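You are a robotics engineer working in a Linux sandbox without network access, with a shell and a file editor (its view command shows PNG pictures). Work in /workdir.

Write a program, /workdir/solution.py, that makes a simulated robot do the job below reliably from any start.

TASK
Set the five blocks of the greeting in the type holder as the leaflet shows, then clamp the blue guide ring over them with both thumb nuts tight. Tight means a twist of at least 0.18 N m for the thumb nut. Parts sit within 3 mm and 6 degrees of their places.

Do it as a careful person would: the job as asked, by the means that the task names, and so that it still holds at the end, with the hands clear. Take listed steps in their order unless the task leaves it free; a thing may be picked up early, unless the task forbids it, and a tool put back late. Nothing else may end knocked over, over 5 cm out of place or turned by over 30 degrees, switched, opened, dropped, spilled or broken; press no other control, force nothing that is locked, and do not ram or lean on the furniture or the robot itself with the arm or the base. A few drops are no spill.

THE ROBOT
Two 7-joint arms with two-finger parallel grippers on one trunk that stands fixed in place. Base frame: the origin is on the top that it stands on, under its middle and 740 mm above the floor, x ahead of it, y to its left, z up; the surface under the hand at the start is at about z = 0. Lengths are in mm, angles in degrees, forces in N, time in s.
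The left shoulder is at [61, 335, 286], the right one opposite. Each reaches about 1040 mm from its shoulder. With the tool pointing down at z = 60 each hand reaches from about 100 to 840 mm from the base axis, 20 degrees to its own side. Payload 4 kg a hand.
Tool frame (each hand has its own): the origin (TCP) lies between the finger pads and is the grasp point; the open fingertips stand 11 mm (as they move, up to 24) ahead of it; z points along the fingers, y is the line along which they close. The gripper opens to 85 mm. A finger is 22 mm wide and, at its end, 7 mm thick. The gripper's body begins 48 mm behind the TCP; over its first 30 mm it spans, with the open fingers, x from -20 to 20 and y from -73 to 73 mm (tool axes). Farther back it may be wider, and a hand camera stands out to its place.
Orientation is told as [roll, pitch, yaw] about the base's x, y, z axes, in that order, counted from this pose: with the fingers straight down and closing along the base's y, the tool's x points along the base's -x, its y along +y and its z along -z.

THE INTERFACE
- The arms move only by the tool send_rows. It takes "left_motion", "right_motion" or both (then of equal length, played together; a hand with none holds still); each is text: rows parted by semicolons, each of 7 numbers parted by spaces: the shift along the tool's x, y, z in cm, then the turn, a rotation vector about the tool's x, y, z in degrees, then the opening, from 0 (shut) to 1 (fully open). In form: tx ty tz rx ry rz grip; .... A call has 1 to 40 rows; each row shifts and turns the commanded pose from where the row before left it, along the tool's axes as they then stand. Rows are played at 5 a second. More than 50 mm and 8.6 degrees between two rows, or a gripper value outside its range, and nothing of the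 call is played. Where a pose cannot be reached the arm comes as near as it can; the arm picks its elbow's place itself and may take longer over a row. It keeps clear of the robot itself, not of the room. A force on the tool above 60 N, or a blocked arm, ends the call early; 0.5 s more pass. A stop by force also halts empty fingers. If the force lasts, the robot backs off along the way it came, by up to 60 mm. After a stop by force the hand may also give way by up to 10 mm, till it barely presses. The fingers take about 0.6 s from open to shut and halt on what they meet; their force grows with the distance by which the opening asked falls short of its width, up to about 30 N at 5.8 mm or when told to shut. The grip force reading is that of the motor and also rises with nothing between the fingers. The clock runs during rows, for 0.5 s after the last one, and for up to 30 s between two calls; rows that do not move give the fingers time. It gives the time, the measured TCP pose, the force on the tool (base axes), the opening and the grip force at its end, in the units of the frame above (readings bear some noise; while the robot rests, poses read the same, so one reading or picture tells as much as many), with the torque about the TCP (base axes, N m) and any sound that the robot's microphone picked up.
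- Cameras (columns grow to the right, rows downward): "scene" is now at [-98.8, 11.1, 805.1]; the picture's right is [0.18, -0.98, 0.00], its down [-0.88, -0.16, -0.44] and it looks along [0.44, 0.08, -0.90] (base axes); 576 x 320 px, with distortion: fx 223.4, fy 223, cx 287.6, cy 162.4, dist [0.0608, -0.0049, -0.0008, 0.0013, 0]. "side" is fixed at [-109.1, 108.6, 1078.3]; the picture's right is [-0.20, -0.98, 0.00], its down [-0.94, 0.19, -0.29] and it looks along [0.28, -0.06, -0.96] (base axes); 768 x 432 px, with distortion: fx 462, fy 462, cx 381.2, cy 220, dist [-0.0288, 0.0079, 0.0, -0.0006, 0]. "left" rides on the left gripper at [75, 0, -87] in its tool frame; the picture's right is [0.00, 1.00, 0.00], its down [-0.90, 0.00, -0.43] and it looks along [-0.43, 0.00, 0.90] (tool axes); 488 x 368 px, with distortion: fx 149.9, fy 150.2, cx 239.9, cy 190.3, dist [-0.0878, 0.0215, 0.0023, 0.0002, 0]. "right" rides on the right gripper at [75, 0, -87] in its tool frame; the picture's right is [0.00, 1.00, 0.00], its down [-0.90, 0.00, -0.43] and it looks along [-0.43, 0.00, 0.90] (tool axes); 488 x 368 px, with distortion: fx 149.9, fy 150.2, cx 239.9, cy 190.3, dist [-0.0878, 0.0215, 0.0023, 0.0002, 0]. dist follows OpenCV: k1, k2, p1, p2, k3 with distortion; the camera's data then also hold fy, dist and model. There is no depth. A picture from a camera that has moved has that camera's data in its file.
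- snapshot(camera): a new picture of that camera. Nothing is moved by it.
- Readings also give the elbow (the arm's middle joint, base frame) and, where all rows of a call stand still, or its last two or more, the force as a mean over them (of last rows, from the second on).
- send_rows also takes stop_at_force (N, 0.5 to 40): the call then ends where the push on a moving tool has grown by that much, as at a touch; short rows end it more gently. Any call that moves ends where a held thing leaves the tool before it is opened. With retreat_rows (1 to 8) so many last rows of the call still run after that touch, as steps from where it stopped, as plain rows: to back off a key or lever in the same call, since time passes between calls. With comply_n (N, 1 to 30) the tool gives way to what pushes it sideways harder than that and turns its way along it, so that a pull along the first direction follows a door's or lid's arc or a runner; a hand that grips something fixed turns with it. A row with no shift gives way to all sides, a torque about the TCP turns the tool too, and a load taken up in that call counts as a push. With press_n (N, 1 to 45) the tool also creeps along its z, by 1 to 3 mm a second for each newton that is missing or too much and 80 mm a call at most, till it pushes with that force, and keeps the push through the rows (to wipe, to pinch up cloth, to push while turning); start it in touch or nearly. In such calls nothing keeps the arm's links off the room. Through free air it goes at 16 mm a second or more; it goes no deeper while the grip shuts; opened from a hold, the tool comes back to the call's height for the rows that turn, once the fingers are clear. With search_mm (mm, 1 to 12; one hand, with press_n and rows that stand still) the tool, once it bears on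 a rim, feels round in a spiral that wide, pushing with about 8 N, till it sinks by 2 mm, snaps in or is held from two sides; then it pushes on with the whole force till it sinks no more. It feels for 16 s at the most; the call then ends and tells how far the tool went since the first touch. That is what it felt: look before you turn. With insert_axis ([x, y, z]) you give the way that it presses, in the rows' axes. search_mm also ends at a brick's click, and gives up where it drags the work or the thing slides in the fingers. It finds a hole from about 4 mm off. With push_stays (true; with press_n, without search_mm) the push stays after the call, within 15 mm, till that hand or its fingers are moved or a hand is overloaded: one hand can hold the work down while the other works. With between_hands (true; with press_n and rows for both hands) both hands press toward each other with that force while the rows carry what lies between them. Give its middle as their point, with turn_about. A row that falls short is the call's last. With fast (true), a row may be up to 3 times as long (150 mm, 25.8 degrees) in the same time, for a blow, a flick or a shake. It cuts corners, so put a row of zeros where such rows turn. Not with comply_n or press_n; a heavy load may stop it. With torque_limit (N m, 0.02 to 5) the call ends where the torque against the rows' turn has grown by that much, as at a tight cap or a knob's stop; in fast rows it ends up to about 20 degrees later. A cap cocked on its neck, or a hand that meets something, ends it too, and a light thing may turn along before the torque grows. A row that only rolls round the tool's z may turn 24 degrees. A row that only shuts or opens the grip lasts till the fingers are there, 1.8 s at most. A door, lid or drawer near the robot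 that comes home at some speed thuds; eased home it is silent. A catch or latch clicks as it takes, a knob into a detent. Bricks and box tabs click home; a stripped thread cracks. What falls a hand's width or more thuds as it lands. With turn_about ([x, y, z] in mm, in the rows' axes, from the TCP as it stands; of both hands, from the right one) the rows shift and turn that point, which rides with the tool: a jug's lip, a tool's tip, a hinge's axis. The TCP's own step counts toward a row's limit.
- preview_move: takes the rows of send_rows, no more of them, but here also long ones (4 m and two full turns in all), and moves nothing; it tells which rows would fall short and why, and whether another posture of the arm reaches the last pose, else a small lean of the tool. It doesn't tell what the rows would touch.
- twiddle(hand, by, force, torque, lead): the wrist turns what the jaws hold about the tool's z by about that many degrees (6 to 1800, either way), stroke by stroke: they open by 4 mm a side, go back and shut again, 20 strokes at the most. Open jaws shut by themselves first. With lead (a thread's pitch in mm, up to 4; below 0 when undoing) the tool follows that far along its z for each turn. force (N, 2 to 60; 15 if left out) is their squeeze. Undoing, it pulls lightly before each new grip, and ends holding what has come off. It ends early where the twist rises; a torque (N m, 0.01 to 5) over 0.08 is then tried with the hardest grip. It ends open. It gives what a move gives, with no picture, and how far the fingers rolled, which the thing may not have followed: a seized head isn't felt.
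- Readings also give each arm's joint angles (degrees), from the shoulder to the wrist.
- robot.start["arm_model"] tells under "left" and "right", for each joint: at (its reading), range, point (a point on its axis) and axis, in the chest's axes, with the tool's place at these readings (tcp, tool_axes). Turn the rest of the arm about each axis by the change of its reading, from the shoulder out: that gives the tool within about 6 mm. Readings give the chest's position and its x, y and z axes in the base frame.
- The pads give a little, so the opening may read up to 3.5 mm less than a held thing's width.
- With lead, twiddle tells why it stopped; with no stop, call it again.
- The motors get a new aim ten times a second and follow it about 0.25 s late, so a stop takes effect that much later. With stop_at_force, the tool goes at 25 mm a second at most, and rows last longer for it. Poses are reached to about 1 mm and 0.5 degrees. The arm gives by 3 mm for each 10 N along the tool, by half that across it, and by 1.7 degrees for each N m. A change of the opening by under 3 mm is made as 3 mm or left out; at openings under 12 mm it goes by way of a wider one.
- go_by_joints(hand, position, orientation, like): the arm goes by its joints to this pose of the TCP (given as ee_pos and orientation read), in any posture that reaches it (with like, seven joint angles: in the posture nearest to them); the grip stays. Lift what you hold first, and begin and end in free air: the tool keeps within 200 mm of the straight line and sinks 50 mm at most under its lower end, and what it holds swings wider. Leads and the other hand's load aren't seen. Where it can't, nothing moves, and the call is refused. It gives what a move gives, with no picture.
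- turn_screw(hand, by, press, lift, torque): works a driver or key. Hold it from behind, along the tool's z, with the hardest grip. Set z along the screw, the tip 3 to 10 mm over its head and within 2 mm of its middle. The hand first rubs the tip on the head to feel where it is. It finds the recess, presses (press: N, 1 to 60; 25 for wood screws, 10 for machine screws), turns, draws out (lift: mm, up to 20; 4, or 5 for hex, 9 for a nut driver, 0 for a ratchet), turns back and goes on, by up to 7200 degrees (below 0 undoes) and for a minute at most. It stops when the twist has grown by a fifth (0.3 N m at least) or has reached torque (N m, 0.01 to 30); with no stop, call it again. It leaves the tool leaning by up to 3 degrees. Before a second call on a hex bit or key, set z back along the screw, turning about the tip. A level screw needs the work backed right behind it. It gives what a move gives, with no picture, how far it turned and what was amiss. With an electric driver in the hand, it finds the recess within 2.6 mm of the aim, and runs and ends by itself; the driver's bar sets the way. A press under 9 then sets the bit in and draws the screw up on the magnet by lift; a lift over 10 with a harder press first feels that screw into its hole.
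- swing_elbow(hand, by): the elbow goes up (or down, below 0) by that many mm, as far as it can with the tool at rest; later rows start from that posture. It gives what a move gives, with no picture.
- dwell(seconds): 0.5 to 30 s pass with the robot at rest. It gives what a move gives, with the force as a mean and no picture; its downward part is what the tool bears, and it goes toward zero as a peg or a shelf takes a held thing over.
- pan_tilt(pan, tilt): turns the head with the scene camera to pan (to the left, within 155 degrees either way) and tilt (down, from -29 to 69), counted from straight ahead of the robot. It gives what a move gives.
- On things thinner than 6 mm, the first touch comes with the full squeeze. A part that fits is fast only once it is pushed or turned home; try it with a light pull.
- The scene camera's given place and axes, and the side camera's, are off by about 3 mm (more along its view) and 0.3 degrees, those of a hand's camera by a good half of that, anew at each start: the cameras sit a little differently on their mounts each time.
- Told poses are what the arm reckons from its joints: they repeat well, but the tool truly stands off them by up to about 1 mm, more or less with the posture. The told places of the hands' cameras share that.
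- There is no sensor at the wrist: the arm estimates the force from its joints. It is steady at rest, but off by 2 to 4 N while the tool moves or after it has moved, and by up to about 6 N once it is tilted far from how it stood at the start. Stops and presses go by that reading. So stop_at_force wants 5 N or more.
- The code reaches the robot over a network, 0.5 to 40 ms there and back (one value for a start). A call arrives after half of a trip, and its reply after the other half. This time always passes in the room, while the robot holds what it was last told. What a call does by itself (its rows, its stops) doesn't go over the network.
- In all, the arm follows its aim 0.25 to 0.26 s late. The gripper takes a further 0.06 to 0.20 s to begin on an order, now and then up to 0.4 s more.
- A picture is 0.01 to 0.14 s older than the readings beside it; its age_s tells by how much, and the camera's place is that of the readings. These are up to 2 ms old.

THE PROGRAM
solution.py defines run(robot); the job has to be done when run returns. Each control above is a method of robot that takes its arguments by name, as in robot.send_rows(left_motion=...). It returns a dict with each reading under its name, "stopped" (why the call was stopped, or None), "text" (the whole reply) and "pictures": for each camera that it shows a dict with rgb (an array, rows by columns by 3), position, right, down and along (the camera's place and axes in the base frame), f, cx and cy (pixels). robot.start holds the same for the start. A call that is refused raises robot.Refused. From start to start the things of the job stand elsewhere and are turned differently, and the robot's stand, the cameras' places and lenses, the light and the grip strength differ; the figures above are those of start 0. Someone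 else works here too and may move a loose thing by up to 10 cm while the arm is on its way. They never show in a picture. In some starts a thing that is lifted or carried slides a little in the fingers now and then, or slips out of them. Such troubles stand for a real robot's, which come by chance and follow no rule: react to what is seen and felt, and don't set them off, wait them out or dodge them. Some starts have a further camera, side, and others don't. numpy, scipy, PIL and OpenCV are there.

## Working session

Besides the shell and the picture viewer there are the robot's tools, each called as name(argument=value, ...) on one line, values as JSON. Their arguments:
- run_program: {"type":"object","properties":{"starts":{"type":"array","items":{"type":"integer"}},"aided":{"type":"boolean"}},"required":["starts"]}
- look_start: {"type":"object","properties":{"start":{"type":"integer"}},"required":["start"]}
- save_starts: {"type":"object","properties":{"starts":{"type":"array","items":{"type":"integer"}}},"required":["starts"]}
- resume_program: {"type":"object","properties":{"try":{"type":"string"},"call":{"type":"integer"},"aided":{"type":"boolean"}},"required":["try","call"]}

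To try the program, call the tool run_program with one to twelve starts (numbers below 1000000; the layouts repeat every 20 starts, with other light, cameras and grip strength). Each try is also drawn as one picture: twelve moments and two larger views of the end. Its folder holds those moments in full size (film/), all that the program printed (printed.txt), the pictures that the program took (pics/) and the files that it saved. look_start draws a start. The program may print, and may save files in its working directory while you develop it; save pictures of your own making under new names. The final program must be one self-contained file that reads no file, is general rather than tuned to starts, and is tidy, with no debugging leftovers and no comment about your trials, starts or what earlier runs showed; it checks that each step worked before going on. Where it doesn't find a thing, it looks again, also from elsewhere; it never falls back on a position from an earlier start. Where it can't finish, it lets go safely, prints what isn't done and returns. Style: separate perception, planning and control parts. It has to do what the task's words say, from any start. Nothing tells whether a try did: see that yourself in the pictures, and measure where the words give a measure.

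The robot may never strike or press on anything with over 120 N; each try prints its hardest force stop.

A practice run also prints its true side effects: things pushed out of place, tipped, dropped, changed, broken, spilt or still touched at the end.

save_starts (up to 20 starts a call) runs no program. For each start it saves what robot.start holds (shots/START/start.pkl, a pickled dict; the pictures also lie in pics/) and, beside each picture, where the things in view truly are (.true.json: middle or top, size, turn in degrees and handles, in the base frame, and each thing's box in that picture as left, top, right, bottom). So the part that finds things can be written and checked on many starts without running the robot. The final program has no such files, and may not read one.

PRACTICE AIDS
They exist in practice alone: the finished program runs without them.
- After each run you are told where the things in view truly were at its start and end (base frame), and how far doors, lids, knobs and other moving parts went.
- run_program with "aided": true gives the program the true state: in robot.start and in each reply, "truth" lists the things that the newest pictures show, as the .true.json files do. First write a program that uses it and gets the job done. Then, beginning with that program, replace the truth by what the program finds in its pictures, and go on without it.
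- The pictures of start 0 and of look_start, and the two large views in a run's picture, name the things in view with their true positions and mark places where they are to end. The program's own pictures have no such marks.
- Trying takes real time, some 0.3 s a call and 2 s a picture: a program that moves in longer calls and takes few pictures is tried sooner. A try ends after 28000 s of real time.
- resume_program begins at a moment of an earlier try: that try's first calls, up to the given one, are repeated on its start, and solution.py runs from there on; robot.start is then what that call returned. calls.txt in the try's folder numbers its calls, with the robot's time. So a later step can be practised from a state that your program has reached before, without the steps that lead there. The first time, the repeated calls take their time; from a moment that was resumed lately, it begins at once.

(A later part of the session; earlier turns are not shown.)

run_program(starts=[21,24,15,25,3,9,4,2], aided=true)

```text
start 21: the program ran to its end; ended at 1103 s after 420 calls; force stops 0; side effects: none; picture: runs/029_start21/film.png
truly, at the start (base frame, mm): type holder middle [411.0, 166.0, 22.0], turned -35.0 degrees; have type block middle [281.0, 279.0, 12.0], turned -104.0 degrees; shortest type block middle [358.0, 447.0, 12.0], turned 132.0 degrees; day type block middle [287.0, 441.0, 12.0], turned 174.0 degrees; heart type block middle [379.0, 294.0, 12.0], turned 141.0 degrees; lovely type block middle [259.0, 137.0, 12.0], turned -179.0 degrees; guide ring middle [163.0, -46.0, 15.0], turned -160.0 degrees; thumb nut middle [377.0, 3.0, 8.0], turned 41.0 degrees; thumb nut middle [297.0, 69.0, 8.0], turned 45.0 degrees;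 leaflet middle [513.0, -72.0, 133.0], turned -132.0 degrees; ring rest middle [163.0, -46.0, 6.0], turned -160.0 degrees
truly, at the end (base frame, mm): type holder middle [410.0, 166.0, 22.0], turned -34.0 degrees; have type block middle [395.0, 159.0, 18.0], turned 146.0 degrees; shortest type block middle [418.0, 144.0, 18.0], turned 146.0 degrees; day type block middle [409.0, 184.0, 18.0], turned 146.0 degrees; heart type block middle [432.0, 169.0, 18.0], turned 146.0 degrees; lovely type block middle [410.0, 166.0, 18.0], turned 146.0 degrees; guide ring middle [411.0, 166.0, 28.0], turned -34.0 degrees; thumb nut middle [460.0, 132.0, 38.0], turned 26.0 degrees; thumb nut middle [361.0, 199.0, 38.0], turned 36.0 degrees; leaflet middle [513.0, -72.0, 133.0], turned -132.0 degrees
[374] twiddle [460.37 132.28  63.5 ] 38.8 577.2 ['fingers rolled: 920.0', 'strokes: 6']
   [375] twiddle [460.87 132.58  60.9 ] 38.4 648.6 ['fingers rolled: 900.0', 'strokes: 6']
   [376] twiddle [462.87 131.38  61.7 ] 38.8 722.2 ['fingers rolled: 705.0', 'strokes: 6']
   [377] twiddle [460.77 132.18  65.  ] 38.8 807.1 ['fingers rolled: 727.0', 'strokes: 7']
   [379] STOP the twist at the wrist rose to the torque asked for
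   [379] twiddle [461.27 132.38  60.8 ] 38.4 828.6 ['fingers rolled: 2.0', 'strokes: 2']
   [380] STOP the twist at the wrist rose to the torque asked for
   [380] twiddle [461.17 132.68  60.7 ] 38.4 841.8 ['fingers rolled: 30.0', 'strokes: 2']
   [385] pressed -0.3
== checkpoint 386 ['nut'] real 1310
== checkpoint 386 ['nut'] real 1310
   [386] move nut left True False 0 from [297.9   68.81   7.52] yaw -0.00 tilt 0.00 to [362.18 200.5   38.4 ] yaw 10.52 tilt 0.00 tool [297.9   68.81  27.97] yaw -45.00 tilt 180.00 25.8
   [390] bias [0.66 0.45 0.99] [-0.04 -0.18 -0.22]
   [390] view [298.  68.  77.]
   [390] holder fit [411.85 167.7   -0.31] yaw 145.73 tilt 0.02 0.82 51 7
   [390] track nut [-0.5  0.  -0. ] 0.061
   [394] grip nut 26.0 [-0.1 -0.8  0.2 -0.1 -0.  -0. ]
   [395] bias [0.64 0.44 1.02] [-0.12 -0.02  0.14]
   [395] likeness 0.96
   [395] in hand nut [-0.99 -0.    0.    0.   -0.   -0.  ]
   [399] bias [0.69 0.46 1.04] [0.23 0.11 0.14]
   [399] view [335. 219.  82.]
   [399] holder fit [411.92 166.42   0.04] yaw 145.63 tilt 0.00 1.0 65 44
   [399] likeness 0.97
   [399] in hand nut [ 0.28 -0.    0.   -0.   -0.   -0.  ]
   [403] settle [-0.31  0.85 -0.28  0.09  0.3   0.13]
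   [404] bias [0.68 0.52 1.09] [-0.06  0.27  0.25]
   [404] view [364. 199.  75.]
   [404] likeness 0.96
   [404] in hand nut [-0.28 -0.    0.   -0.    0.   -0.  ]
   [406] peck [0. 0.] [-0.2  0.3  4.8 -0.  -0.2 -0.1]
   [407] twiddle [361.58 199.92  60.5 ] 39.6 938.2 ['fingers rolled: 930.0', 'strokes: 6']
   [408] twiddle [361.98 199.42  57.3 ] 38.8 1009.7 ['fingers rolled: 910.0', 'strokes: 6']
   [410] STOP the twist at the wrist rose to the torque asked for
   [410] twiddle [361.98 199.72  61.8 ] 38.8 1064.7 ['fingers rolled: 425.0', 'strokes: 5']
   [411] STOP the twist at the wrist rose to the torque asked for
   [411] twiddle [361.08 199.62  62.1 ] 38.4 1086.4 ['fingers rolled: 67.0', 'strokes: 3']
   [417] pressed -0.4
== checkpoint 418 [] real 1746
== checkpoint 418 [] real 1746
Done: the greeting is set, and the ring is clamped with both nuts tight.

start 24: the program ran to its end; ended at 812 s after 309 calls; force stops 0; side effects: none; picture: runs/029_start24/film.png
truly, at the start (base frame, mm): type holder middle [333.0, 446.0, 22.0], turned 140.0 degrees; have type block middle [654.0, 484.0, 12.0], turned -163.0 degrees; shortest type block middle [402.0, 284.0, 12.0], turned -138.0 degrees; day type block middle [505.0, 568.0, 12.0], turned 29.0 degrees; heart type block middle [629.0, 524.0, 12.0], turned 62.0 degrees; lovely type block middle [461.0, 354.0, 12.0], turned -4.0 degrees; guide ring middle [272.0, 202.0, 15.0], turned -165.0 degrees; thumb nut middle [255.0, 389.0, 8.0], turned -75.0 degrees; thumb nut middle [237.0, 62.0, 8.0], turned 5.0 degrees; leaflet middle [556.0, 153.0, 133.0], turned -132.0 degrees; ring rest middle [272.0, 202.0, 6.0], turned -165.0 degrees
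truly, at the end (base frame, mm): type holder middle [332.0, 445.0, 22.0], turned 139.0 degrees; have type block middle [316.0, 440.0, 18.0], turned 140.0 degrees; shortest type block middle [337.0, 422.0, 18.0], turned 139.0 degrees; day type block middle [333.0, 464.0, 18.0], turned 140.0 degrees; heart type block middle [354.0, 446.0, 18.0], turned 139.0 degrees; lovely type block middle [332.0, 445.0, 18.0], turned 140.0 degrees; guide ring middle [332.0, 446.0, 28.0], turned 139.0 degrees; thumb nut middle [378.0, 406.0, 38.0], turned -98.0 degrees; thumb nut middle [287.0, 484.0, 38.0], turned 73.0 degrees
  [258] holder fit [333.79 446.66  -0.04] yaw 139.73 tilt 0.02 0.78 51 38
   [258] track nut [ 0.1  0.3 -0. ] 0.056
   [261] grip nut 25.4 [-0.4 -0.5  0.1  0.1 -0.1 -0.1]
   [265] bias [0.32 0.53 1.11] [ 0.09 -0.29 -0.07]
   [265] view [364. 299.  83.]
   [265] holder fit [338.57 442.79  -0.19] yaw 139.81 tilt 0.01 0.84 56 24
   [267] set down nut 0.3
== checkpoint 269 ['nut'] real 856
   [269] hint nut [360. 299.   8.] 0 0.0 False
   [273] bias [0.32 0.55 1.11] [0.03 0.14 0.  ]
   [273] view [325. 303.  65.]
   [273] holder fit [339.34 444.06  -1.  ] yaw 139.52 tilt 0.02 0.7 58 32
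   [273] track nut [0.2 0.2 0. ] 0.064
   [273] move nut left True False 0 from [360.01 299.61   7.5 ] yaw -0.10 tilt 0.00 to [384.99 405.11  37.48] yaw 4.52 tilt 0.02 tool [360.01 299.61  27.95] yaw -0.10 tilt 180.00 25.8
   [277] bias [0.32 0.51 1.09] [-0.04 -0.22 -0.09]
   [277] view [360. 299.  76.]
   [277] holder fit [339.04 442.63  -0.11] yaw 139.79 tilt 0.01 0.81 55 30
   [277] track nut [-0.3  0.   0. ] 0.074
   [280] grip nut 25.4 [-0.6 -0.1 -0.2 -0.1 -0.1 -0.2]
   [281] bias [0.31 0.51 1.08] [-0.04  0.01 -0.06]
   [281] likeness 0.99
   [281] in hand nut [ 0.2 -0.2 -0.  -0.  -0.  -0. ]
   [285] bias [0.29 0.52 1.09] [-0.07  0.02  0.06]
   [285] view [349. 400.  82.]
   [285] holder fit [333.62 447.37  -0.02] yaw 139.79 tilt 0.00 0.65 46 31
   [285] likeness 0.96
   [285] in hand nut [ 0.1  0.2 -0.  -0.  -0.  -0. ]
   [288] bias [0.28 0.54 1.07] [-0.08  0.1  -0.12]
   [288] view [314. 418.  82.]
   [288] holder fit [333.61 447.23   0.09] yaw 139.76 tilt 0.01 0.96 78 42
   [292] settle [-0.14  0.46 -0.22 -0.52  0.25  0.26]
   [293] bias [0.31 0.58 1.06] [ 0.15  0.22 -0.07]
   [293] view [379. 408.  75.]
   [293] likeness 0.96
   [293] in hand nut [-0.1 -0.1 -0.  -0.   0.  -0. ]
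   [295] peck [0. 0.] [ 0.7 -0.2  5.9  0.4 -0.3 -0.3]
   [296] twiddle [379.71 407.78  62.2 ] 38.2 655.7 ['fingers rolled: 940.0', 'strokes: 6']
   [297] twiddle [379.11 407.88  58.  ] 37.8 727.8 ['fingers rolled: 900.0', 'strokes: 6']
   [298] STOP the twist at the wrist rose to the torque asked for
   [298] twiddle [379.41 407.48  56.4 ] 37.8 766.6 ['fingers rolled: 322.0', 'strokes: 4']
   [300] STOP the twist at the wrist rose to the torque asked for
   [300] twiddle [379.61 407.48  61.3 ] 38.2 796.7 ['fingers rolled: 57.0', 'strokes: 4']
   [306] pressed 0.0
== checkpoint 307 [] real 1315
== checkpoint 307 [] real 1315
Done: the greeting is set, and the ring is clamped with both nuts tight.

start 15: the program ran to its end; ended at 863 s after 317 calls; force stops 0; side effects: none; picture: runs/029_start15/film.png
truly, at the start (base frame, mm): type holder middle [415.0, 174.0, 22.0], turned 29.0 degrees; have type block middle [637.0, 353.0, 12.0], turned 145.0 degrees; shortest type block middle [275.0, 258.0, 12.0], turned -124.0 degrees; day type block middle [541.0, 343.0, 12.0], turned 62.0 degrees; heart type block middle [491.0, 294.0, 12.0], turned -127.0 degrees; lovely type block middle [375.0, 296.0, 12.0], turned -63.0 degrees; guide ring middle [299.0, 14.0, 15.0], turned -139.0 degrees; thumb nut middle [224.0, 145.0, 8.0], turned -4.0 degrees; thumb nut middle [313.0, 218.0, 8.0], turned -158.0 degrees; ring rest middle [299.0, 14.0, 6.0], turned -139.0 degrees; leaflet middle [582.0, 61.0, 133.0], turned -135.0 degrees
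truly, at the end (base frame, mm): type holder middle [414.0, 174.0, 22.0], turned 29.0 degrees; have type block middle [415.0, 191.0, 18.0], turned 29.0 degrees; shortest type block middle [391.0, 178.0, 18.0], turned 29.0 degrees; day type block middle [431.0, 166.0, 18.0], turned 29.0 degrees; heart type block middle [407.0, 153.0, 18.0], turned 29.0 degrees; lovely type block middle [414.0, 174.0, 18.0], turned 29.0 degrees; guide ring middle [414.0, 173.0, 28.0], turned 28.0 degrees; thumb nut middle [467.0, 202.0, 38.0], turned 2.0 degrees; thumb nut middle [361.0, 145.0, 38.0], turned 158.0 degrees
 ] yaw 28.56 tilt 0.00 0.93 40 13
   [268] track nut [-0.5 -0.1 -0. ] 0.051
   [271] grip nut 26.1 [-0.3  0.2 -0.1  0.2 -0.1  0.1]
   [275] bias [-0.44 -0.88  1.4 ] [ 0.05  0.12 -0.13]
   [275] view [304. 119.  82.]
   [275] holder fit [413.38 173.1    0.26] yaw 28.60 tilt 0.02 0.52 45 24
   [277] set down nut 0.2
== checkpoint 279 ['nut'] real 990
   [279] hint nut [300. 121.   8.] 0 0.0 False
   [283] bias [-0.47 -0.82  1.35] [-0.12  0.3  -0.28]
   [283] view [273. 144.  65.]
   [283] holder fit [413.68 173.28  -0.05] yaw 28.69 tilt 0.01 0.75 57 37
   [283] track nut [-0.1 -0.8 -0. ] 0.114
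   [283] move nut left True False 0 from [300.11 120.04   7.5 ] yaw 0.06 tilt 0.00 to [466.32 202.08  38.44] yaw 28.69 tilt 0.01 tool [300.11 120.04  27.96] yaw -44.94 tilt 180.00 25.8
   [287] bias [-0.5  -0.84  1.38] [-0.15 -0.13  0.15]
   [287] view [299. 120.  77.]
   [287] holder fit [413.92 173.74  -0.39] yaw 28.70 tilt 0.01 0.8 85 39
   [287] track nut [-0.   0.3  0. ] 0.052
   [290] grip nut 25.7 [-0.3  0.2 -0.2 -0.1 -0.1 -0.1]
   [291] bias [-0.5  -0.82  1.36] [-0.    0.13 -0.08]
   [291] likeness 0.97
   [291] in hand nut [ 0.07  0.21  0.   -0.    0.    0.  ]
   [295] bias [-0.47 -0.83  1.36] [ 0.16 -0.08 -0.  ]
   [295] view [432. 213.  82.]
   [295] holder fit [413.89 172.62   0.09] yaw 28.70 tilt 0.00 0.98 47 33
   [295] likeness 0.98
   [295] in hand nut [-0.07  0.21  0.   -0.    0.    0.  ]
   [298] bias [-0.49 -0.82  1.34] [-0.1   0.08 -0.13]
   [298] view [389. 200.  82.]
   [298] holder fit [413.54 172.58  -0.04] yaw 28.69 tilt 0.00 1.0 77 41
   [302] settle [ 0.37  0.6  -0.44 -0.07  0.12 -0.01]
   [303] bias [-0.5  -0.81  1.36] [-0.06  0.03  0.13]
   [303] view [466. 201.  75.]
   [303] likeness 0.97
   [303] in hand nut [ 0.07 -0.07  0.   -0.    0.    0.  ]
   [305] peck [0. 0.] [ 0.  -0.2  5.9  0.1 -0.1 -0.1]
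   [306] twiddle [466.2  201.19  62.7 ] 38.2 726.7 ['fingers rolled: 940.0', 'strokes: 6']
   [307] twiddle [466.4  201.19  60.6 ] 38.2 798.2 ['fingers rolled: 900.0', 'strokes: 6']
   [308] STOP the twist at the wrist rose to the torque asked for
   [308] twiddle [466.   201.39  59.8 ] 38.2 837.4 ['fingers rolled: 312.0', 'strokes: 4']
   [309] STOP the twist at the wrist rose to the torque asked for
   [309] twiddle [466.2  201.39  59.7 ] 38.2 848.7 ['fingers rolled: 2.0', 'strokes: 2']
   [314] pressed -0.3
== checkpoint 315 [] real 1425
== checkpoint 315 [] real 1425
Done: the greeting is set, and the ring is clamped with both nuts tight.

start 25: the program ran to its end; ended at 854 s after 397 calls; force stops 0; side effects: none; picture: runs/029_start25/film.png
truly, at the start (base frame, mm): type holder middle [443.0, 293.0, 22.0], turned 44.0 degrees; have type block middle [593.0, 215.0, 12.0], turned -72.0 degrees; shortest type block middle [502.0, 183.0, 12.0], turned 175.0 degrees; day type block middle [421.0, 64.0, 12.0], turned 110.0 degrees; heart type block middle [410.0, 403.0, 12.0], turned -74.0 degrees; lovely type block middle [446.0, 454.0, 12.0], turned 55.0 degrees; guide ring middle [308.0, -29.0, 15.0], turned -131.0 degrees; thumb nut middle [212.0, 198.0, 8.0], turned 158.0 degrees; thumb nut middle [304.0, 81.0, 8.0], turned -38.0 degrees; ring rest middle [308.0, -29.0, 6.0], turned -131.0 degrees; leaflet middle [609.0, 13.0, 133.0], turned -135.0 degrees
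truly, at the end (base frame, mm): type holder middle [444.0, 293.0, 22.0], turned 44.0 degrees; have type block middle [440.0, 309.0, 18.0], turned 44.0 degrees; shortest type block middle [421.0, 290.0, 18.0], turned 44.0 degrees; day type block middle [462.0, 290.0, 18.0], turned 44.0 degrees; heart type block middle [443.0, 271.0, 18.0], turned 44.0 degrees; lovely type block middle [444.0, 292.0, 18.0], turned 44.0 degrees; guide ring middle [444.0, 292.0, 28.0], turned 45.0 degrees; thumb nut middle [212.0, 198.0, 8.0], turned 158.0 degrees; thumb nut middle [487.0, 335.0, 38.0], turned -20.0 degrees; leaflet middle [609.0, 13.0, 133.0], turned -135.0 degrees; ring rest middle [308.0, -29.0, 6.0], turned -130.0 degrees
stopped: the arm has no room for the strokes']
   [367] STOP the arm has no room for the strokes
   [367] twiddle [485.86 334.81  60.2 ] 25.2 751.6 ['fingers rolled: 2.0', 'strokes: 5', 'stopped: the arm has no room for the strokes']
   [368] STOP the arm has no room for the strokes
   [368] twiddle [485.86 334.91  60.3 ] 25.2 779.6 ['fingers rolled: 2.0', 'strokes: 5', 'stopped: the arm has no room for the strokes']
   [369] STOP the arm has no room for the strokes
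   [369] twiddle [485.76 334.91  60.2 ] 25.2 807.9 ['fingers rolled: 2.0', 'strokes: 5', 'stopped: the arm has no room for the strokes']
   [370] STOP the arm has no room for the strokes
   [370] twiddle [485.76 335.01  60.2 ] 25.2 834.1 ['fingers rolled: 2.0', 'strokes: 5', 'stopped: the arm has no room for the strokes']
Trying again: the arm fell short
== checkpoint 372 ['nut'] real 1281
Trying again: the arm fell short
== checkpoint 373 ['nut'] real 1282
Trying again: the arm fell short
== checkpoint 374 ['nut'] real 1282
Trying again: the arm fell short
== checkpoint 375 ['nut'] real 1283
Trying again: the arm fell short
== checkpoint 376 ['nut'] real 1284
Trying again: the arm fell short
== checkpoint 377 ['nut'] real 1285
Trying again: the arm fell short
== checkpoint 378 ['nut'] real 1285
Trying again: the arm fell short
== checkpoint 379 ['nut'] real 1286
Trying again: the arm fell short
== checkpoint 380 ['nut'] real 1287
Trying again: the arm fell short
== checkpoint 381 ['nut'] real 1288
Trying again: the arm fell short
== checkpoint 382 ['nut'] real 1288
Trying again: the arm fell short
== checkpoint 383 ['nut'] real 1289
Trying again: the arm fell short
== checkpoint 384 ['nut'] real 1290
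Trying again: the arm fell short
== checkpoint 385 ['nut'] real 1290
Trying again: the arm fell short
== checkpoint 386 ['nut'] real 1291
Trying again: the arm fell short
== checkpoint 387 ['nut'] real 1292
Trying again: the arm fell short
== checkpoint 388 ['nut'] real 1293
Trying again: the arm fell short
== checkpoint 389 ['nut'] real 1293
Trying again: the arm fell short
== checkpoint 390 ['nut'] real 1294
Trying again: the arm fell short
== checkpoint 391 ['nut'] real 1295
Trying again: the arm fell short
== checkpoint 392 ['nut'] real 1295
Trying again: the arm fell short
== checkpoint 393 ['nut'] real 1296
Trying again: the arm fell short
While clearing up: the arm fell short
While clearing up: the arm fell short
While clearing up: the arm fell short
Not done: nut, nut (too many setbacks).

start 3: the program ran to its end; ended at 964 s after 409 calls; force stops 0; side effects: none; picture: runs/029_start3/film.png
truly, at the start (base frame, mm): type holder middle [269.0, 176.0, 22.0], turned 144.0 degrees; have type block middle [541.0, 252.0, 12.0], turned -59.0 degrees; shortest type block middle [438.0, 235.0, 12.0], turned -75.0 degrees; day type block middle [341.0, 343.0, 12.0], turned 177.0 degrees; heart type block middle [405.0, 311.0, 12.0], turned 60.0 degrees; lovely type block middle [313.0, 23.0, 12.0], turned -32.0 degrees; guide ring middle [144.0, -75.0, 15.0], turned -147.0 degrees; thumb nut middle [123.0, 69.0, 8.0], turned -94.0 degrees; thumb nut middle [63.0, 125.0, 8.0], turned -145.0 degrees; leaflet middle [454.0, -59.0, 133.0], turned -132.0 degrees; ring rest middle [144.0, -75.0, 6.0], turned -147.0 degrees
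truly, at the end (base frame, mm): type holder middle [269.0, 176.0, 22.0], turned 144.0 degrees; have type block middle [285.0, 183.0, 18.0], turned -36.0 degrees; shortest type block middle [263.0, 199.0, 18.0], turned -36.0 degrees; day type block middle [270.0, 158.0, 18.0], turned -36.0 degrees; heart type block middle [248.0, 174.0, 18.0], turned -36.0 degrees; lovely type block middle [269.0, 176.0, 18.0], turned -36.0 degrees; guide ring middle [270.0, 176.0, 28.0], turned -36.0 degrees; thumb nut middle [221.0, 212.0, 38.0], turned -109.0 degrees; thumb nut middle [317.0, 140.0, 38.0], turned 156.0 degrees; leaflet middle [454.0, -59.0, 133.0], turned -132.0 degrees
0.15 -0.04 -0.03]
   [366] view [220. 212.  74.]
   [366] likeness 0.95
   [366] in hand nut [ 0.07 -0.12 -0.    0.   -0.   -0.  ]
   [368] peck [0. 0.] [ 0.   0.   5.7 -0.  -0.1 -0.3]
   [369] twiddle [220.69 213.73  63.  ] 38.4 582.0 ['fingers rolled: 920.0', 'strokes: 6']
   [370] twiddle [219.39 212.33  62.2 ] 38.4 653.5 ['fingers rolled: 900.0', 'strokes: 6']
   [371] STOP the twist at the wrist rose to the torque asked for
   [371] twiddle [219.89 212.13  61.3 ] 38.4 701.9 ['fingers rolled: 361.0', 'strokes: 5']
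   [372] STOP the twist at the wrist rose to the torque asked for
   [372] twiddle [219.39 211.73  61.1 ] 38.4 713.0 ['fingers rolled: 1.0', 'strokes: 2']
   [377] pressed -0.4
== checkpoint 378 ['nut'] real 1095
== checkpoint 378 ['nut'] real 1095
   [378] move nut right True False 0 from [ 62.91 126.11   7.51] yaw 0.00 tilt 0.00 to [316.98 141.85  38.46] yaw -36.41 tilt 0.00 tool [ 62.91 126.11  27.96] yaw 90.00 tilt 180.00 25.8
   [382] bias [-0.14  0.64  0.52] [-0.11  0.07 -0.05]
   [382] view [ 63. 127.  77.]
   [382] holder fit [270.45 177.31  -0.63] yaw -36.44 tilt 0.03 0.67 62 31
   [382] track nut [ 0.1  0.5 -0. ] 0.066
   [385] grip nut 25.8 [ 0.2  0.3 -0.2 -0.  -0.1  0.1]
   [386] bias [-0.13  0.64  0.57] [ 0.02 -0.04  0.24]
   [386] likeness 0.91
   [386] in hand nut [-0.2 -0.7  0.  -0.   0.   0. ]
   [390] bias [-0.08  0.68  0.59] [0.27 0.23 0.1 ]
   [390] view [299. 114.  82.]
   [390] holder fit [268.6  177.43  -0.04] yaw -36.27 tilt 0.01 0.91 63 37
   [390] likeness 0.94
   [390] in hand nut [ 0.2  0.7  0.  -0.  -0.   0. ]
   [394] settle [-0.4   0.06  0.27 -0.02  0.13 -0.07]
   [395] bias [-0.08  0.66  0.57] [-0.03 -0.09 -0.11]
   [395] view [317. 142.  74.]
   [395] likeness 0.93
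   [395] in hand nut [ 0.1 -0.1  0.   0.   0.   0. ]
   [397] peck [0. 0.] [-0.1  0.2  6.1  0.1 -0.1  0.1]
   [398] twiddle [317.02 141.76  62.7 ] 38.4 808.1 ['fingers rolled: 910.0', 'strokes: 6']
   [399] twiddle [317.22 141.46  60.6 ] 38.4 879.1 ['fingers rolled: 900.0', 'strokes: 6']
   [400] STOP the twist at the wrist rose to the torque asked for
   [400] twiddle [317.32 141.06  60.1 ] 38.4 927.7 ['fingers rolled: 373.0', 'strokes: 5']
   [401] STOP the twist at the wrist rose to the torque asked for
   [401] twiddle [317.02 141.06  59.7 ] 38.4 949.8 ['fingers rolled: 57.0', 'strokes: 4']
   [406] pressed -0.2
== checkpoint 407 [] real 1525
== checkpoint 407 [] real 1525
Done: the greeting is set, and the ring is clamped with both nuts tight.

start 9: the program ran to its end; ended at 917 s after 373 calls; force stops 0; side effects: none; picture: runs/029_start9/film.png
truly, at the start (base frame, mm): type holder middle [269.0, 231.0, 22.0], turned 2.0 degrees; have type block middle [277.0, 140.0, 12.0], turned -156.0 degrees; shortest type block middle [208.0, 598.0, 12.0], turned 165.0 degrees; day type block middle [217.0, 340.0, 12.0], turned 170.0 degrees; heart type block middle [241.0, 406.0, 12.0], turned -146.0 degrees; lovely type block middle [341.0, 349.0, 12.0], turned -51.0 degrees; guide ring middle [385.0, 80.0, 15.0], turned -67.0 degrees; thumb nut middle [477.0, 229.0, 8.0], turned 147.0 degrees; thumb nut middle [130.0, 135.0, 8.0], turned 27.0 degrees; ring rest middle [385.0, 80.0, 6.0], turned -67.0 degrees; leaflet middle [619.0, 255.0, 133.0], turned -90.0 degrees
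truly, at the end (base frame, mm): type holder middle [269.0, 232.0, 22.0], turned 1.0 degrees; have type block middle [278.0, 246.0, 18.0], turned 1.0 degrees; shortest type block middle [251.0, 246.0, 18.0], turned 1.0 degrees; day type block middle [281.0, 217.0, 18.0], turned 1.0 degrees; heart type block middle [254.0, 217.0, 18.0], turned 1.0 degrees; lovely type block middle [269.0, 232.0, 18.0], turned 1.0 degrees; guide ring middle [270.0, 232.0, 28.0], turned -178.0 degrees; thumb nut middle [329.0, 233.0, 38.0], turned 125.0 degrees; thumb nut middle [209.0, 230.0, 38.0], turned 5.0 degrees
  0.06  0.04  0.19 -0.05]
   [331] bias [ 0.26 -0.49  0.6 ] [-0.23 -0.23  0.03]
   [331] view [210. 229.  74.]
   [331] likeness 0.98
   [331] in hand nut [-0.07  0.12  0.    0.    0.    0.  ]
   [333] peck [0. 0.] [-0.2  0.1  6.  -0.1  0.   0.1]
   [334] twiddle [209.96 228.61  62.5 ] 38.2 547.0 ['fingers rolled: 910.0', 'strokes: 6']
   [335] twiddle [209.86 229.01  61.3 ] 38.2 618.6 ['fingers rolled: 900.0', 'strokes: 6']
   [336] STOP the twist at the wrist rose to the torque asked for
   [336] twiddle [209.46 228.91  60.7 ] 38.2 658.7 ['fingers rolled: 333.0', 'strokes: 4']
   [337] STOP the twist at the wrist rose to the torque asked for
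   [337] twiddle [209.36 229.11  60.3 ] 38.2 676.9 ['fingers rolled: 1.0', 'strokes: 2']
   [342] pressed 0.1
== checkpoint 343 ['nut'] real 1026
== checkpoint 343 ['nut'] real 1026
   [343] move nut right True False 0 from [477.46 227.79   7.5 ] yaw -0.00 tilt 0.00 to [330.34 232.24  38.35] yaw 1.55 tilt 0.00 tool [477.46 227.79  27.96] yaw 60.00 tilt 180.00 25.8
   [347] bias [ 0.33 -0.46  0.62] [0.34 0.18 0.06]
   [347] view [477. 229.  76.]
   [347] track nut [ 0.3  0.2 -0. ] 0.045
   [350] grip nut 26.1 [-0.4  1.   0.  -0.   0.   0.1]
   [351] bias [ 0.33 -0.44  0.59] [ 0.03  0.1  -0.11]
   [351] likeness 0.99
   [351] in hand nut [-0.31  0.06 -0.    0.   -0.    0.  ]
   [355] bias [ 0.28 -0.47  0.6 ] [-0.28 -0.19  0.04]
   [355] view [314. 202.  82.]
   [355] holder fit [270.03 230.43   0.06] yaw 1.45 tilt 0.01 0.91 63 27
   [355] likeness 0.99
   [355] in hand nut [-0.03  0.14 -0.    0.   -0.   -0.  ]
   [358] settle [-0.08  0.2  -0.24 -0.09  0.04 -0.05]
   [359] bias [ 0.24 -0.41  0.63] [-0.21  0.34  0.11]
   [359] view [330. 233.  75.]
   [359] likeness 0.98
   [359] in hand nut [ 0.12 -0.19 -0.   -0.    0.    0.  ]
   [361] peck [0. 0.] [ 0.2  0.1  6.   0.  -0.1  0. ]
   [362] twiddle [329.94 232.39  63.5 ] 38.6 770.2 ['fingers rolled: 900.0', 'strokes: 6']
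   [363] twiddle [329.74 232.09  63.  ] 38.6 841.8 ['fingers rolled: 900.0', 'strokes: 6']
   [364] STOP the twist at the wrist rose to the torque asked for
   [364] twiddle [330.04 232.39  62.  ] 39.8 891.4 ['fingers rolled: 373.0', 'strokes: 5']
   [365] STOP the twist at the wrist rose to the torque asked for
   [365] twiddle [330.14 232.39  61.9 ] 38.2 902.4 ['fingers rolled: 1.0', 'strokes: 2']
   [370] pressed -0.2
== checkpoint 371 [] real 1410
== checkpoint 371 [] real 1410
Done: the greeting is set, and the ring is clamped with both nuts tight.

start 4: the program ran to its end; ended at 2386 s after 1231 calls; force stops 1, the hardest at 71 N; side effects: none; picture: runs/029_start4/film.png
truly, at the start (base frame, mm): type holder middle [333.0, 446.0, 22.0], turned 140.0 degrees; have type block middle [654.0, 484.0, 12.0], turned -163.0 degrees; shortest type block middle [402.0, 284.0, 12.0], turned -138.0 degrees; day type block middle [505.0, 568.0, 12.0], turned 29.0 degrees; heart type block middle [629.0, 524.0, 12.0], turned 62.0 degrees; lovely type block middle [461.0, 354.0, 12.0], turned -4.0 degrees; guide ring middle [272.0, 202.0, 15.0], turned -165.0 degrees; thumb nut middle [255.0, 389.0, 8.0], turned -75.0 degrees; thumb nut middle [237.0, 62.0, 8.0], turned 5.0 degrees; leaflet middle [556.0, 153.0, 133.0], turned -132.0 degrees; ring rest middle [272.0, 202.0, 6.0], turned -165.0 degrees
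truly, at the end (base frame, mm): type holder middle [388.0, 208.0, 22.0], turned 70.0 degrees; have type block middle [378.0, 222.0, 18.0], turned 70.0 degrees; shortest type block middle [369.0, 197.0, 18.0], turned 70.0 degrees; day type block middle [405.0, 215.0, 18.0], turned 70.0 degrees; heart type block middle [396.0, 189.0, 18.0], turned 70.0 degrees; lovely type block middle [388.0, 209.0, 18.0], turned 70.0 degrees; guide ring middle [389.0, 208.0, 28.0], turned 70.0 degrees; thumb nut middle [367.0, 152.0, 38.0], turned -166.0 degrees; thumb nut middle [409.0, 265.0, 38.0], turned 6.0 degrees; ring rest middle [272.0, 202.0, 6.0], turned -165.0 degrees; slotted disc middle [-344.0, -156.0, 42.0], turned -135.0 degrees; slotted disc middle [-383.0, -118.0, 42.0], turned -135.0 degrees; slotted disc middle [-305.0, -195.0, 42.0], turned -135.0 degrees; disc rack middle [-364.0, -138.0, 8.0], turned -135.0 degrees; slotted disc middle [-422.0, -79.0, 42.0], turned -135.0 degrees
[362. 130.  12.] 1072 [('nut', 0.236)]
   [1177] bias [0.61 0.31 1.38] [0.15 0.25 0.1 ]
   [1177] view [372. 209.  65.]
   [1177] holder fit [405.95 255.98   0.  ] yaw 69.53 tilt 0.00 0.22 11 0
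   [1180] bias [0.57 0.3  1.39] [-0.21 -0.05  0.06]
   [1180] view [381. 195.  65.]
   [1180] holder fit [410.33 254.41   0.  ] yaw 67.56 tilt 0.00 0.06 4 0
   [1183] bias [0.6  0.36 1.35] [ 0.13  0.33 -0.22]
   [1183] view [365. 192.  65.]
   [1183] holder fit [412.6  253.48   0.  ] yaw 74.77 tilt 0.00 0.0 0 0
   [1183] stray nut 2685 flat 1.064 [382.39 200.34  38.02] yaw -158.47 tilt 180.00 free 1.100 [374.41 201.38  32.93] yaw 111.08 tilt 150.39
   [1183] stray purity 0.99
   [1183] found nut [374.41 201.38  32.93] yaw 111.08 tilt 150.39 False True
   [1186] bias [0.6  0.39 1.36] [-0.    0.12  0.06]
   [1186] view [650. 589.  66.]
   [1189] bias [0.56 0.37 1.32] [-0.18 -0.06 -0.22]
   [1189] view [533. 445.  65.]
   [1189] holder fit [412.6  253.48   0.  ] yaw 74.77 tilt 0.00 0.0 0 0
   [1192] bias [0.57 0.42 1.39] [0.02 0.21 0.36]
   [1192] view [423. 300.  66.]
   [1192] holder fit [412.6  253.48   0.  ] yaw 74.77 tilt 0.00 0.0 0 0
   [1195] bias [0.59 0.42 1.33] [ 0.12  0.   -0.28]
   [1195] view [320. 145.  65.]
   [1198] bias [0.58 0.46 1.32] [-0.04  0.2  -0.08]
   [1198] view [206. -15.  64.]
   [1201] bias [0.62 0.47 1.3 ] [ 0.18  0.09 -0.1 ]
   [1201] view [79. 82. 65.]
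   [1207] bias [ 0.28 -0.47  0.41] [-0.08 -0.09  0.04]
   [1207] view [199. 221.  65.]
   [1212] bias [0.55 0.48 1.29] [-0.33  0.06 -0.06]
   [1212] view [282. 408.  64.]
   [1215] bias [0.53 0.45 1.28] [-0.12 -0.17 -0.03]
   [1215] view [395. 550.  64.]
   [1218] bias [0.46 0.43 1.28] [-0.33 -0.1   0.  ]
   [1218] view [514. 692.  64.]
   [1221] bias [0.43 0.43 1.31] [-0.15 -0.02  0.15]
   [1221] view [377. 795.  65.]
   [1224] bias [0.49 0.42 1.31] [ 0.28 -0.04  0.01]
   [1224] view [254. 650.  65.]
   [1227] bias [0.52 0.48 1.31] [ 0.18  0.31 -0.03]
   [1227] view [145. 553.  65.]
   [1231] bias [0.54 0.49 1.26] [ 0.06  0.02 -0.21]
   [1231] view [-62. 128.  64.]
   [1231] no way to [ -6.85 709.15 470.  ] yaw -20.00 tilt 180.00
   [1231] no way to [ 46.56 714.77 470.  ] yaw -28.00 tilt 180.00
   [1231] no way to [100.24 712.89 470.  ] yaw -36.00 tilt 180.00
   [1231] no way to [153.14 703.56 470.  ] yaw -44.00 tilt 180.00
   [1231] no way to [204.22 686.97 470.  ] yaw -52.00 tilt 180.00
   [1231] no way to [252.5  663.42 470.  ] yaw -60.00 tilt 180.00
Not done: nut (not found: holder).

start 2: the program ran to its end; ended at 841 s after 343 calls; force stops 0; side effects: none; picture: runs/029_start2/film.png
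truly, at the start (base frame, mm): type holder middle [217.0, -74.0, 22.0], turned 80.0 degrees; have type block middle [410.0, 178.0, 12.0], turned -177.0 degrees; shortest type block middle [296.0, 67.0, 12.0], turned -148.0 degrees; day type block middle [424.0, -42.0, 12.0], turned 163.0 degrees; heart type block middle [284.0, 117.0, 12.0], turned 96.0 degrees; lovely type block middle [246.0, 119.0, 12.0], turned 73.0 degrees; guide ring middle [391.0, -212.0, 15.0], turned -86.0 degrees; thumb nut middle [350.0, 81.0, 8.0], turned -159.0 degrees; thumb nut middle [53.0, -108.0, 8.0], turned 130.0 degrees; leaflet middle [566.0, -13.0, 133.0], turned -93.0 degrees; ring rest middle [391.0, -212.0, 6.0], turned -86.0 degrees
truly, at the end (base frame, mm): type holder middle [217.0, -73.0, 22.0], turned 80.0 degrees; have type block middle [205.0, -61.0, 18.0], turned 80.0 degrees; shortest type block middle [200.0, -89.0, 18.0], turned 80.0 degrees; day type block middle [233.0, -64.0, 18.0], turned 80.0 degrees; heart type block middle [228.0, -91.0, 18.0], turned 80.0 degrees; lovely type block middle [217.0, -73.0, 18.0], turned 80.0 degrees; guide ring middle [217.0, -74.0, 28.0], turned -100.0 degrees; thumb nut middle [207.0, -132.0, 38.0], turned 162.0 degrees; thumb nut middle [227.0, -14.0, 38.0], turned 140.0 degrees
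. 140. 635.] [152.  106.  630.1] [-69.2  34.9 -21.4 112.6  20.8  36.2  91.1]
   [309] bias [0.72 0.34 1.06] [-0.31  0.4   0.08]
   [309] view [300.  -3.  65.]
   [309] holder fit [225.1 -74.9  -0. ] yaw 81.00 tilt 0.00 0.63 31 11
   [309] identify [322.  25.  12.] 616 [('a', 0.182), ('nut', 0.061)]
   [309] stray nut 560 flat 1.033 [322.07  24.68   7.02] yaw 8.43 tilt 0.00 free 1.041 [320.86  25.11  12.71] yaw -116.59 tilt 158.34
   [309] stray purity 1.00
   [309] track nut [ 0.2 -0.8  0. ] 0.112
   [309] found nut [322.22  23.88   7.5 ] yaw 8.43 tilt 0.00 False False
== checkpoint 309 ['nut'] real 931
   [309] move nut left True False 0 from [322.22  23.88   7.5 ] yaw 8.43 tilt 0.00 to [ 207.17 -131.89   38.62] yaw -9.76 tilt 0.03 tool [322.22  23.88  27.96] yaw -51.57 tilt 180.00 25.8
   [313] bias [0.71 0.3  1.11] [-0.05 -0.21  0.27]
   [313] view [322.  23.  78.]
   [313] holder fit [217.09 -72.86   0.1 ] yaw 80.26 tilt 0.03 0.8 59 28
   [313] track nut [-0.1  0.7 -0. ] 0.063
   [316] grip nut 26.0 [-0.1 -0.3 -0.2  0.1 -0.2 -0.2]
   [317] bias [0.75 0.32 1.18] [0.22 0.11 0.33]
   [317] likeness 0.94
   [317] in hand nut [ 0.07  0.27 -0.    0.   -0.   -0.  ]
   [321] bias [0.75 0.32 1.16] [ 0.02  0.   -0.1 ]
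   [321] view [195. -99.  82.]
   [321] holder fit [218.16 -73.05  -0.01] yaw 79.97 tilt 0.00 1.0 45 40
   [321] likeness 0.92
   [321] in hand nut [ 0.27 -0.08 -0.   -0.    0.   -0.  ]
   [324] bias [0.78 0.31 1.13] [ 0.13 -0.07 -0.13]
   [324] view [205. -40.  82.]
   [324] holder fit [218.27 -72.96   0.11] yaw 80.02 tilt 0.01 1.0 65 33
   [326] settle [-0.16 -0.27  0.01 -0.07  0.19 -0.08]
   [327] bias [0.77 0.33 1.17] [-0.03  0.14  0.2 ]
   [327] view [ 208. -131.   75.]
   [327] likeness 0.92
   [327] in hand nut [-0. -0. -0.  0. -0. -0.]
   [329] peck [0. 0.] [ 0.1 -0.4  5.8  0.1 -0.2  0.1]
   [330] twiddle [ 207.17 -131.47   62.6 ] 38.4 699.3 ['fingers rolled: 930.0', 'strokes: 6']
   [331] twiddle [ 207.27 -131.97   61.  ] 38.4 771.7 ['fingers rolled: 900.0', 'strokes: 6']
   [332] STOP the twist at the wrist rose to the torque asked for
   [332] twiddle [ 207.87 -132.07   60.1 ] 38.4 810.7 ['fingers rolled: 322.0', 'strokes: 4']
   [333] STOP the twist at the wrist rose to the torque asked for
   [333] twiddle [ 207.17 -131.97   60.6 ] 38.4 824.2 ['fingers rolled: 31.0', 'strokes: 2']
   [338] pressed -0.2
== checkpoint 339 [] real 1349
== checkpoint 339 [] real 1349
Done: the greeting is set, and the ring is clamped with both nuts tight.
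```

```bash
cd /workdir; grep -vE "bias|track|sureness|likeness|identify" runs/029_start25/printed.txt | awk '/\[35[0-9]\]|\[36[0-9]\]|\[37[0-2]\]/' | cut -c1-200; grep -n "^3[67][0-9]" runs/029_start25/calls.txt | cut -c1-260 | head -16; tail -5 runs/029_start25/calls.txt | cut -c1-200
```

```text
   [352] view [452. 335.  83.]
   [352] holder fit [443.04 293.27   0.13] yaw 43.53 tilt 0.01 0.76 35 33
   [352] in hand nut [-0.07  0.21  0.    0.   -0.    0.  ]
   [355] view [408. 296.  83.]
   [355] holder fit [442.55 292.81  -0.02] yaw 43.87 tilt 0.01 0.66 44 31
   [359] settle [ 1.01  0.5   0.06  0.01  0.31 -0.02]
   [360] view [485. 334.  74.]
   [360] in hand nut [ 0.21 -0.07  0.   -0.    0.    0.  ]
   [362] peck [0. 0.] [-0.1  0.4  5.8 -0.  -0.4  0.1]
   [363] twiddle [485.56 334.61  62.5 ] 38.4 560.6 ['fingers rolled: 930.0', 'strokes: 6']
   [364] twiddle [485.86 334.51  60.7 ] 37.9 632.6 ['fingers rolled: 900.0', 'strokes: 6']
   [365] twiddle [486.06 334.81  60.2 ] 38.4 692.2 ['fingers rolled: 420.0', 'strokes: 6']
   [366] STOP the arm has no room for the strokes
   [366] twiddle [485.96 334.81  60.2 ] 25.2 723.3 ['fingers rolled: 2.0', 'strokes: 5', 'stopped: the arm has no room for the strokes']
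   [367] STOP the arm has no room for the strokes
   [367] twiddle [485.86 334.81  60.2 ] 25.2 751.6 ['fingers rolled: 2.0', 'strokes: 5', 'stopped: the arm has no room for the strokes']
   [368] STOP the arm has no room for the strokes
   [368] twiddle [485.86 334.91  60.3 ] 25.2 779.6 ['fingers rolled: 2.0', 'strokes: 5', 'stopped: the arm has no room for the strokes']
   [369] STOP the arm has no room for the strokes
   [369] twiddle [485.76 334.91  60.2 ] 25.2 807.9 ['fingers rolled: 2.0', 'strokes: 5', 'stopped: the arm has no room for the strokes']
   [370] STOP the arm has no room for the strokes
   [370] twiddle [485.76 335.01  60.2 ] 25.2 834.1 ['fingers rolled: 2.0', 'strokes: 5', 'stopped: the arm has no room for the strokes']
360:360 494.0 s snapshot
361:361 496.5 s send_rows
362:362 497.9 s send_rows
363:363 560.6 s twiddle
364:364 632.6 s twiddle
365:365 692.2 s twiddle
366:366 723.3 s twiddle
367:367 751.6 s twiddle
368:368 779.6 s twiddle
369:369 807.9 s twiddle
370:370 834.1 s twiddle
371:371 835.2 s send_rows
372:372 835.9 s send_rows
373:373 836.6 s send_rows
374:374 837.3 s send_rows
375:375 838.0 s send_rows
393 850.7 s send_rows
394 851.4 s send_rows
395 852.1 s send_rows
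396 852.8 s send_rows
397 853.5 s send_rows
```

```bash
cd /workdir && grep -E "Trying|STOP|SOUND|move |peck|holes|pressed|no way|twiddle|Error|Traceback|While" runs/029_start4/printed.txt | cut -c1-190 | head -60
```

```text
   [72] move a left True False 0 from [402.21 284.58  11.5 ] yaw -137.63 tilt 0.00 to [338.18 423.65  17.64] yaw 140.11 tilt 0.04 tool [402.21 284.58  36.39] yaw 42.37 tilt 180.00 14.0
   [101] move have left True False 0 from [653.92 483.88  11.5 ] yaw -162.27 tilt 0.00 to [317.18 440.92  17.28] yaw 140.22 tilt 0.01 tool [653.92 483.88  36.39] yaw 17.73 tilt 180.00 14.0
   [132] move heart left True False 0 from [629.61 524.27  11.5 ] yaw 61.69 tilt 0.00 to [353.81 446.63  17.31] yaw 140.21 tilt 0.01 tool [629.61 524.27  42.69] yaw 61.69 tilt 180.00 14.0
   [145] STOP stopped in row 5 (left hand): the held thing left the tool; the commanded pose is now the measured one
Trying again: stopped in row 5 (left hand): the held thing left the tool; the commanded pose is now the measured one
   [159] move heart left False True 1 from [337.81 453.96  16.5 ] yaw -97.97 tilt 90.00 to [520.  500.   11.5] yaw 120.00 tilt 90.00 tool [339.3  456.13  41.69] yaw 55.47 tilt 180.00 23.0
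   [188] move heart left False True 0 from [520.81 500.14  11.5 ] yaw 123.17 tilt 90.00 to [520.  500.   11.5] yaw -60.00 tilt 0.00 tool [514.42 512.61  27.52] yaw 117.14 tilt 135.00 14.0
   [214] move heart left True False 0 from [520.6  499.14  11.5 ] yaw 120.10 tilt 0.00 to [353.94 446.61  17.44] yaw 140.12 tilt 0.05 tool [520.6  499.14  42.69] yaw -59.90 tilt 180.00 14.0
   [242] move day left True False 0 from [505.13 567.67  11.5 ] yaw 29.34 tilt 0.02 to [333.28 463.83  17.36] yaw 140.20 tilt 0.02 tool [505.14 567.66  42.69] yaw 29.34 tilt 179.98 14.0
   [278] STOP stopped in row 7 (left hand): the arm was blocked (hand on something outside); the commanded pose is now the measured one
Trying again: stopped in row 7 (left hand): the arm was blocked (hand on something outside); the commanded pose is now the measured one
   [295] move lovely left True False 0 from [505.17 388.57  11.5 ] yaw 2.60 tilt 0.01 to [332.97 445.8   17.61] yaw 140.16 tilt 0.03 tool [505.17 388.58  38.61] yaw -87.40 tilt 179.99 54.0
   [307] STOP stopped in row 31 (left hand): the held thing left the tool; the commanded pose is now the measured one
Trying again: stopped in row 31 (left hand): the held thing left the tool; the commanded pose is now the measured one
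   [318] move lovely left True False 0 from [485.27 478.32  11.51] yaw 135.28 tilt 0.00 to [332.97 445.78  17.47] yaw 140.10 tilt 0.05 tool [485.27 478.32  38.62] yaw 45.28 tilt 180.00 54.0
   [345] pressed -0.4
   [353] move ring left True False 0 from [271.61 201.92  18.  ] yaw -165.02 tilt 0.00 to [333.09 445.94  31.07] yaw 140.15 tilt 0.03 tool [281.72 164.14  35.9 ] yaw 14.98 tilt 180.00 11.2
   [372] holes [40.6 40.1] [0.7, -1.4, -0.1]
   [374] holes [24.9 25.3] [-0.4, -0.6, 2.7]
   [383] move nut left True False 0 from [236.89  62.32   7.49] yaw -0.00 tilt 0.00 to [288.   485.1   37.52] yaw 95.20 tilt 0.02 tool [236.89  62.32  27.95] yaw -60.00 tilt 180.00 25.8
   [400] peck [0. 0.] [ 0.1  0.2  5.7 -0.  -0.3 -0. ]
   [401] twiddle [287.74 484.04  61.6 ] 39.7 628.6 ['fingers rolled: 950.0', 'strokes: 6']
   [402] twiddle [287.54 484.24  59.8 ] 38.4 700.1 ['fingers rolled: 900.0', 'strokes: 6']
   [403] twiddle [286.64 484.64  60.2 ] 38.9 773.4 ['fingers rolled: 720.0', 'strokes: 7']
   [404] STOP the twist at the wrist rose to the torque asked for
   [404] twiddle [287.14 485.64  61.5 ] 38.9 820.8 ['fingers rolled: 172.0', 'strokes: 5']
   [405] STOP the twist at the wrist rose to the torque asked for
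   [405] twiddle [287.44 485.74  61.4 ] 39.7 833.6 ['fingers rolled: 16.0', 'strokes: 2']
   [411] pressed -0.3
   [412] move nut left False False 0 from [256.29 388.29   7.47] yaw -0.00 tilt 0.02 to [360.  300.    7.5] yaw 0.00 tilt 0.00 tool [261.27 388.3   28.69] yaw -0.00 tilt 168.00 25.8
   [434] move nut left True False 0 from [360.83 300.25   7.5 ] yaw -0.10 tilt 0.00 to [378.62 407.53  38.49] yaw 5.28 tilt 0.01 tool [360.83 300.25  27.95] yaw -0.10 tilt 180.00 25.8
   [456] peck [0. 0.] [ 0.1 -0.2  5.7 -0.1 -0.  -0.4]
   [457] twiddle [379.51 406.57  62.4 ] 38.4 963.9 ['fingers rolled: 940.0', 'strokes: 6']
   [458] twiddle [378.71 407.37  59.4 ] 38.4 1035.7 ['fingers rolled: 900.0', 'strokes: 6']
   [459] twiddle [378.71 407.17  60.  ] 38.4 1115.3 ['fingers rolled: 608.0', 'strokes: 7']
   [460] STOP the grip shut on nothing
   [460] twiddle [377.81 403.87  58.5 ] 0.0 1185.5 ['fingers rolled: 274.0', 'strokes: 6']
   [461] STOP the grip shut on nothing
   [461] twiddle [377.81 403.97  55.2 ] 0.0 1199.1 ['fingers rolled: 1.0', 'strokes: 1']
   [463] STOP the jaws are shut, and hold nothing
   [463] twiddle [377.51 403.87  61.6 ] 0.0 1202.4 ['fingers rolled: 0.0', 'strokes: 0']
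   [464] STOP the jaws are shut, and hold nothing
   [464] twiddle [377.51 403.87  61.6 ] 0.0 1204.5 ['fingers rolled: 0.0', 'strokes: 0']
   [465] STOP the jaws are shut, and hold nothing
   [465] twiddle [377.51 403.87  61.6 ] 0.0 1206.5 ['fingers rolled: 0.0', 'strokes: 0']
   [470] pressed -0.7
   [474] STOP the jaws are shut, and hold nothing
   [474] twiddle [376.71 411.27  69.6 ] 0.0 1225.8 ['fingers rolled: 0.0', 'strokes: 0']
Trying again: the nut does not come tight
   [494] move nut left False True 0 from [387.01 425.33  38.5 ] yaw -54.29 tilt 0.00 to [460.  400.    7.5] yaw -60.00 tilt 0.00 tool [392.97 425.92  58.28] yaw 5.71 tilt 180.00 25.8
   [503] STOP stopped in row 7 (left hand): the held thing left the tool; the commanded pose is now the measured one
Trying again: stopped in row 7 (left hand): the held thing left the tool; the commanded pose is now the measured one
   [522] move nut left False True 0 from [467.69 399.6   38.5 ] yaw -16.08 tilt 0.00 to [540.  380.    7.5] yaw -30.00 tilt 0.00 tool [473.45 401.02  58.22] yaw 13.92 tilt 180.00 25.8
   [533] STOP stopped in row 7 (left hand): the held thing left the tool; the commanded pose is now the measured one
Trying again: stopped in row 7 (left hand): the held thing left the tool; the commanded pose is now the measured one
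   [585] move nut left False True 1 from [485.12 411.99  38.5 ] yaw 126.05 tilt 180.00 to [540.  500.   12.7] yaw -0.00 tilt 90.00 tool [483.85 423.94  55.65] yaw 96.05 tilt 135.00 25.8
Trying again: the grip on the nut is not as wide as it should be
   [621] move nut left False True 0 from [531.49 385.49  38.5 ] yaw 33.17 tilt 0.00 to [480.  300.    7.5] yaw 30.00 tilt 0.00 tool [530.5  385.43  58.68] yaw 3.17 tilt 180.00 25.8
   [630] STOP stopped in row 6 (left hand): the held thing left the tool; the commanded pose is now the measured one
Trying again: stopped in row 6 (left hand): the held thing left the tool; the commanded pose is now the measured one
```

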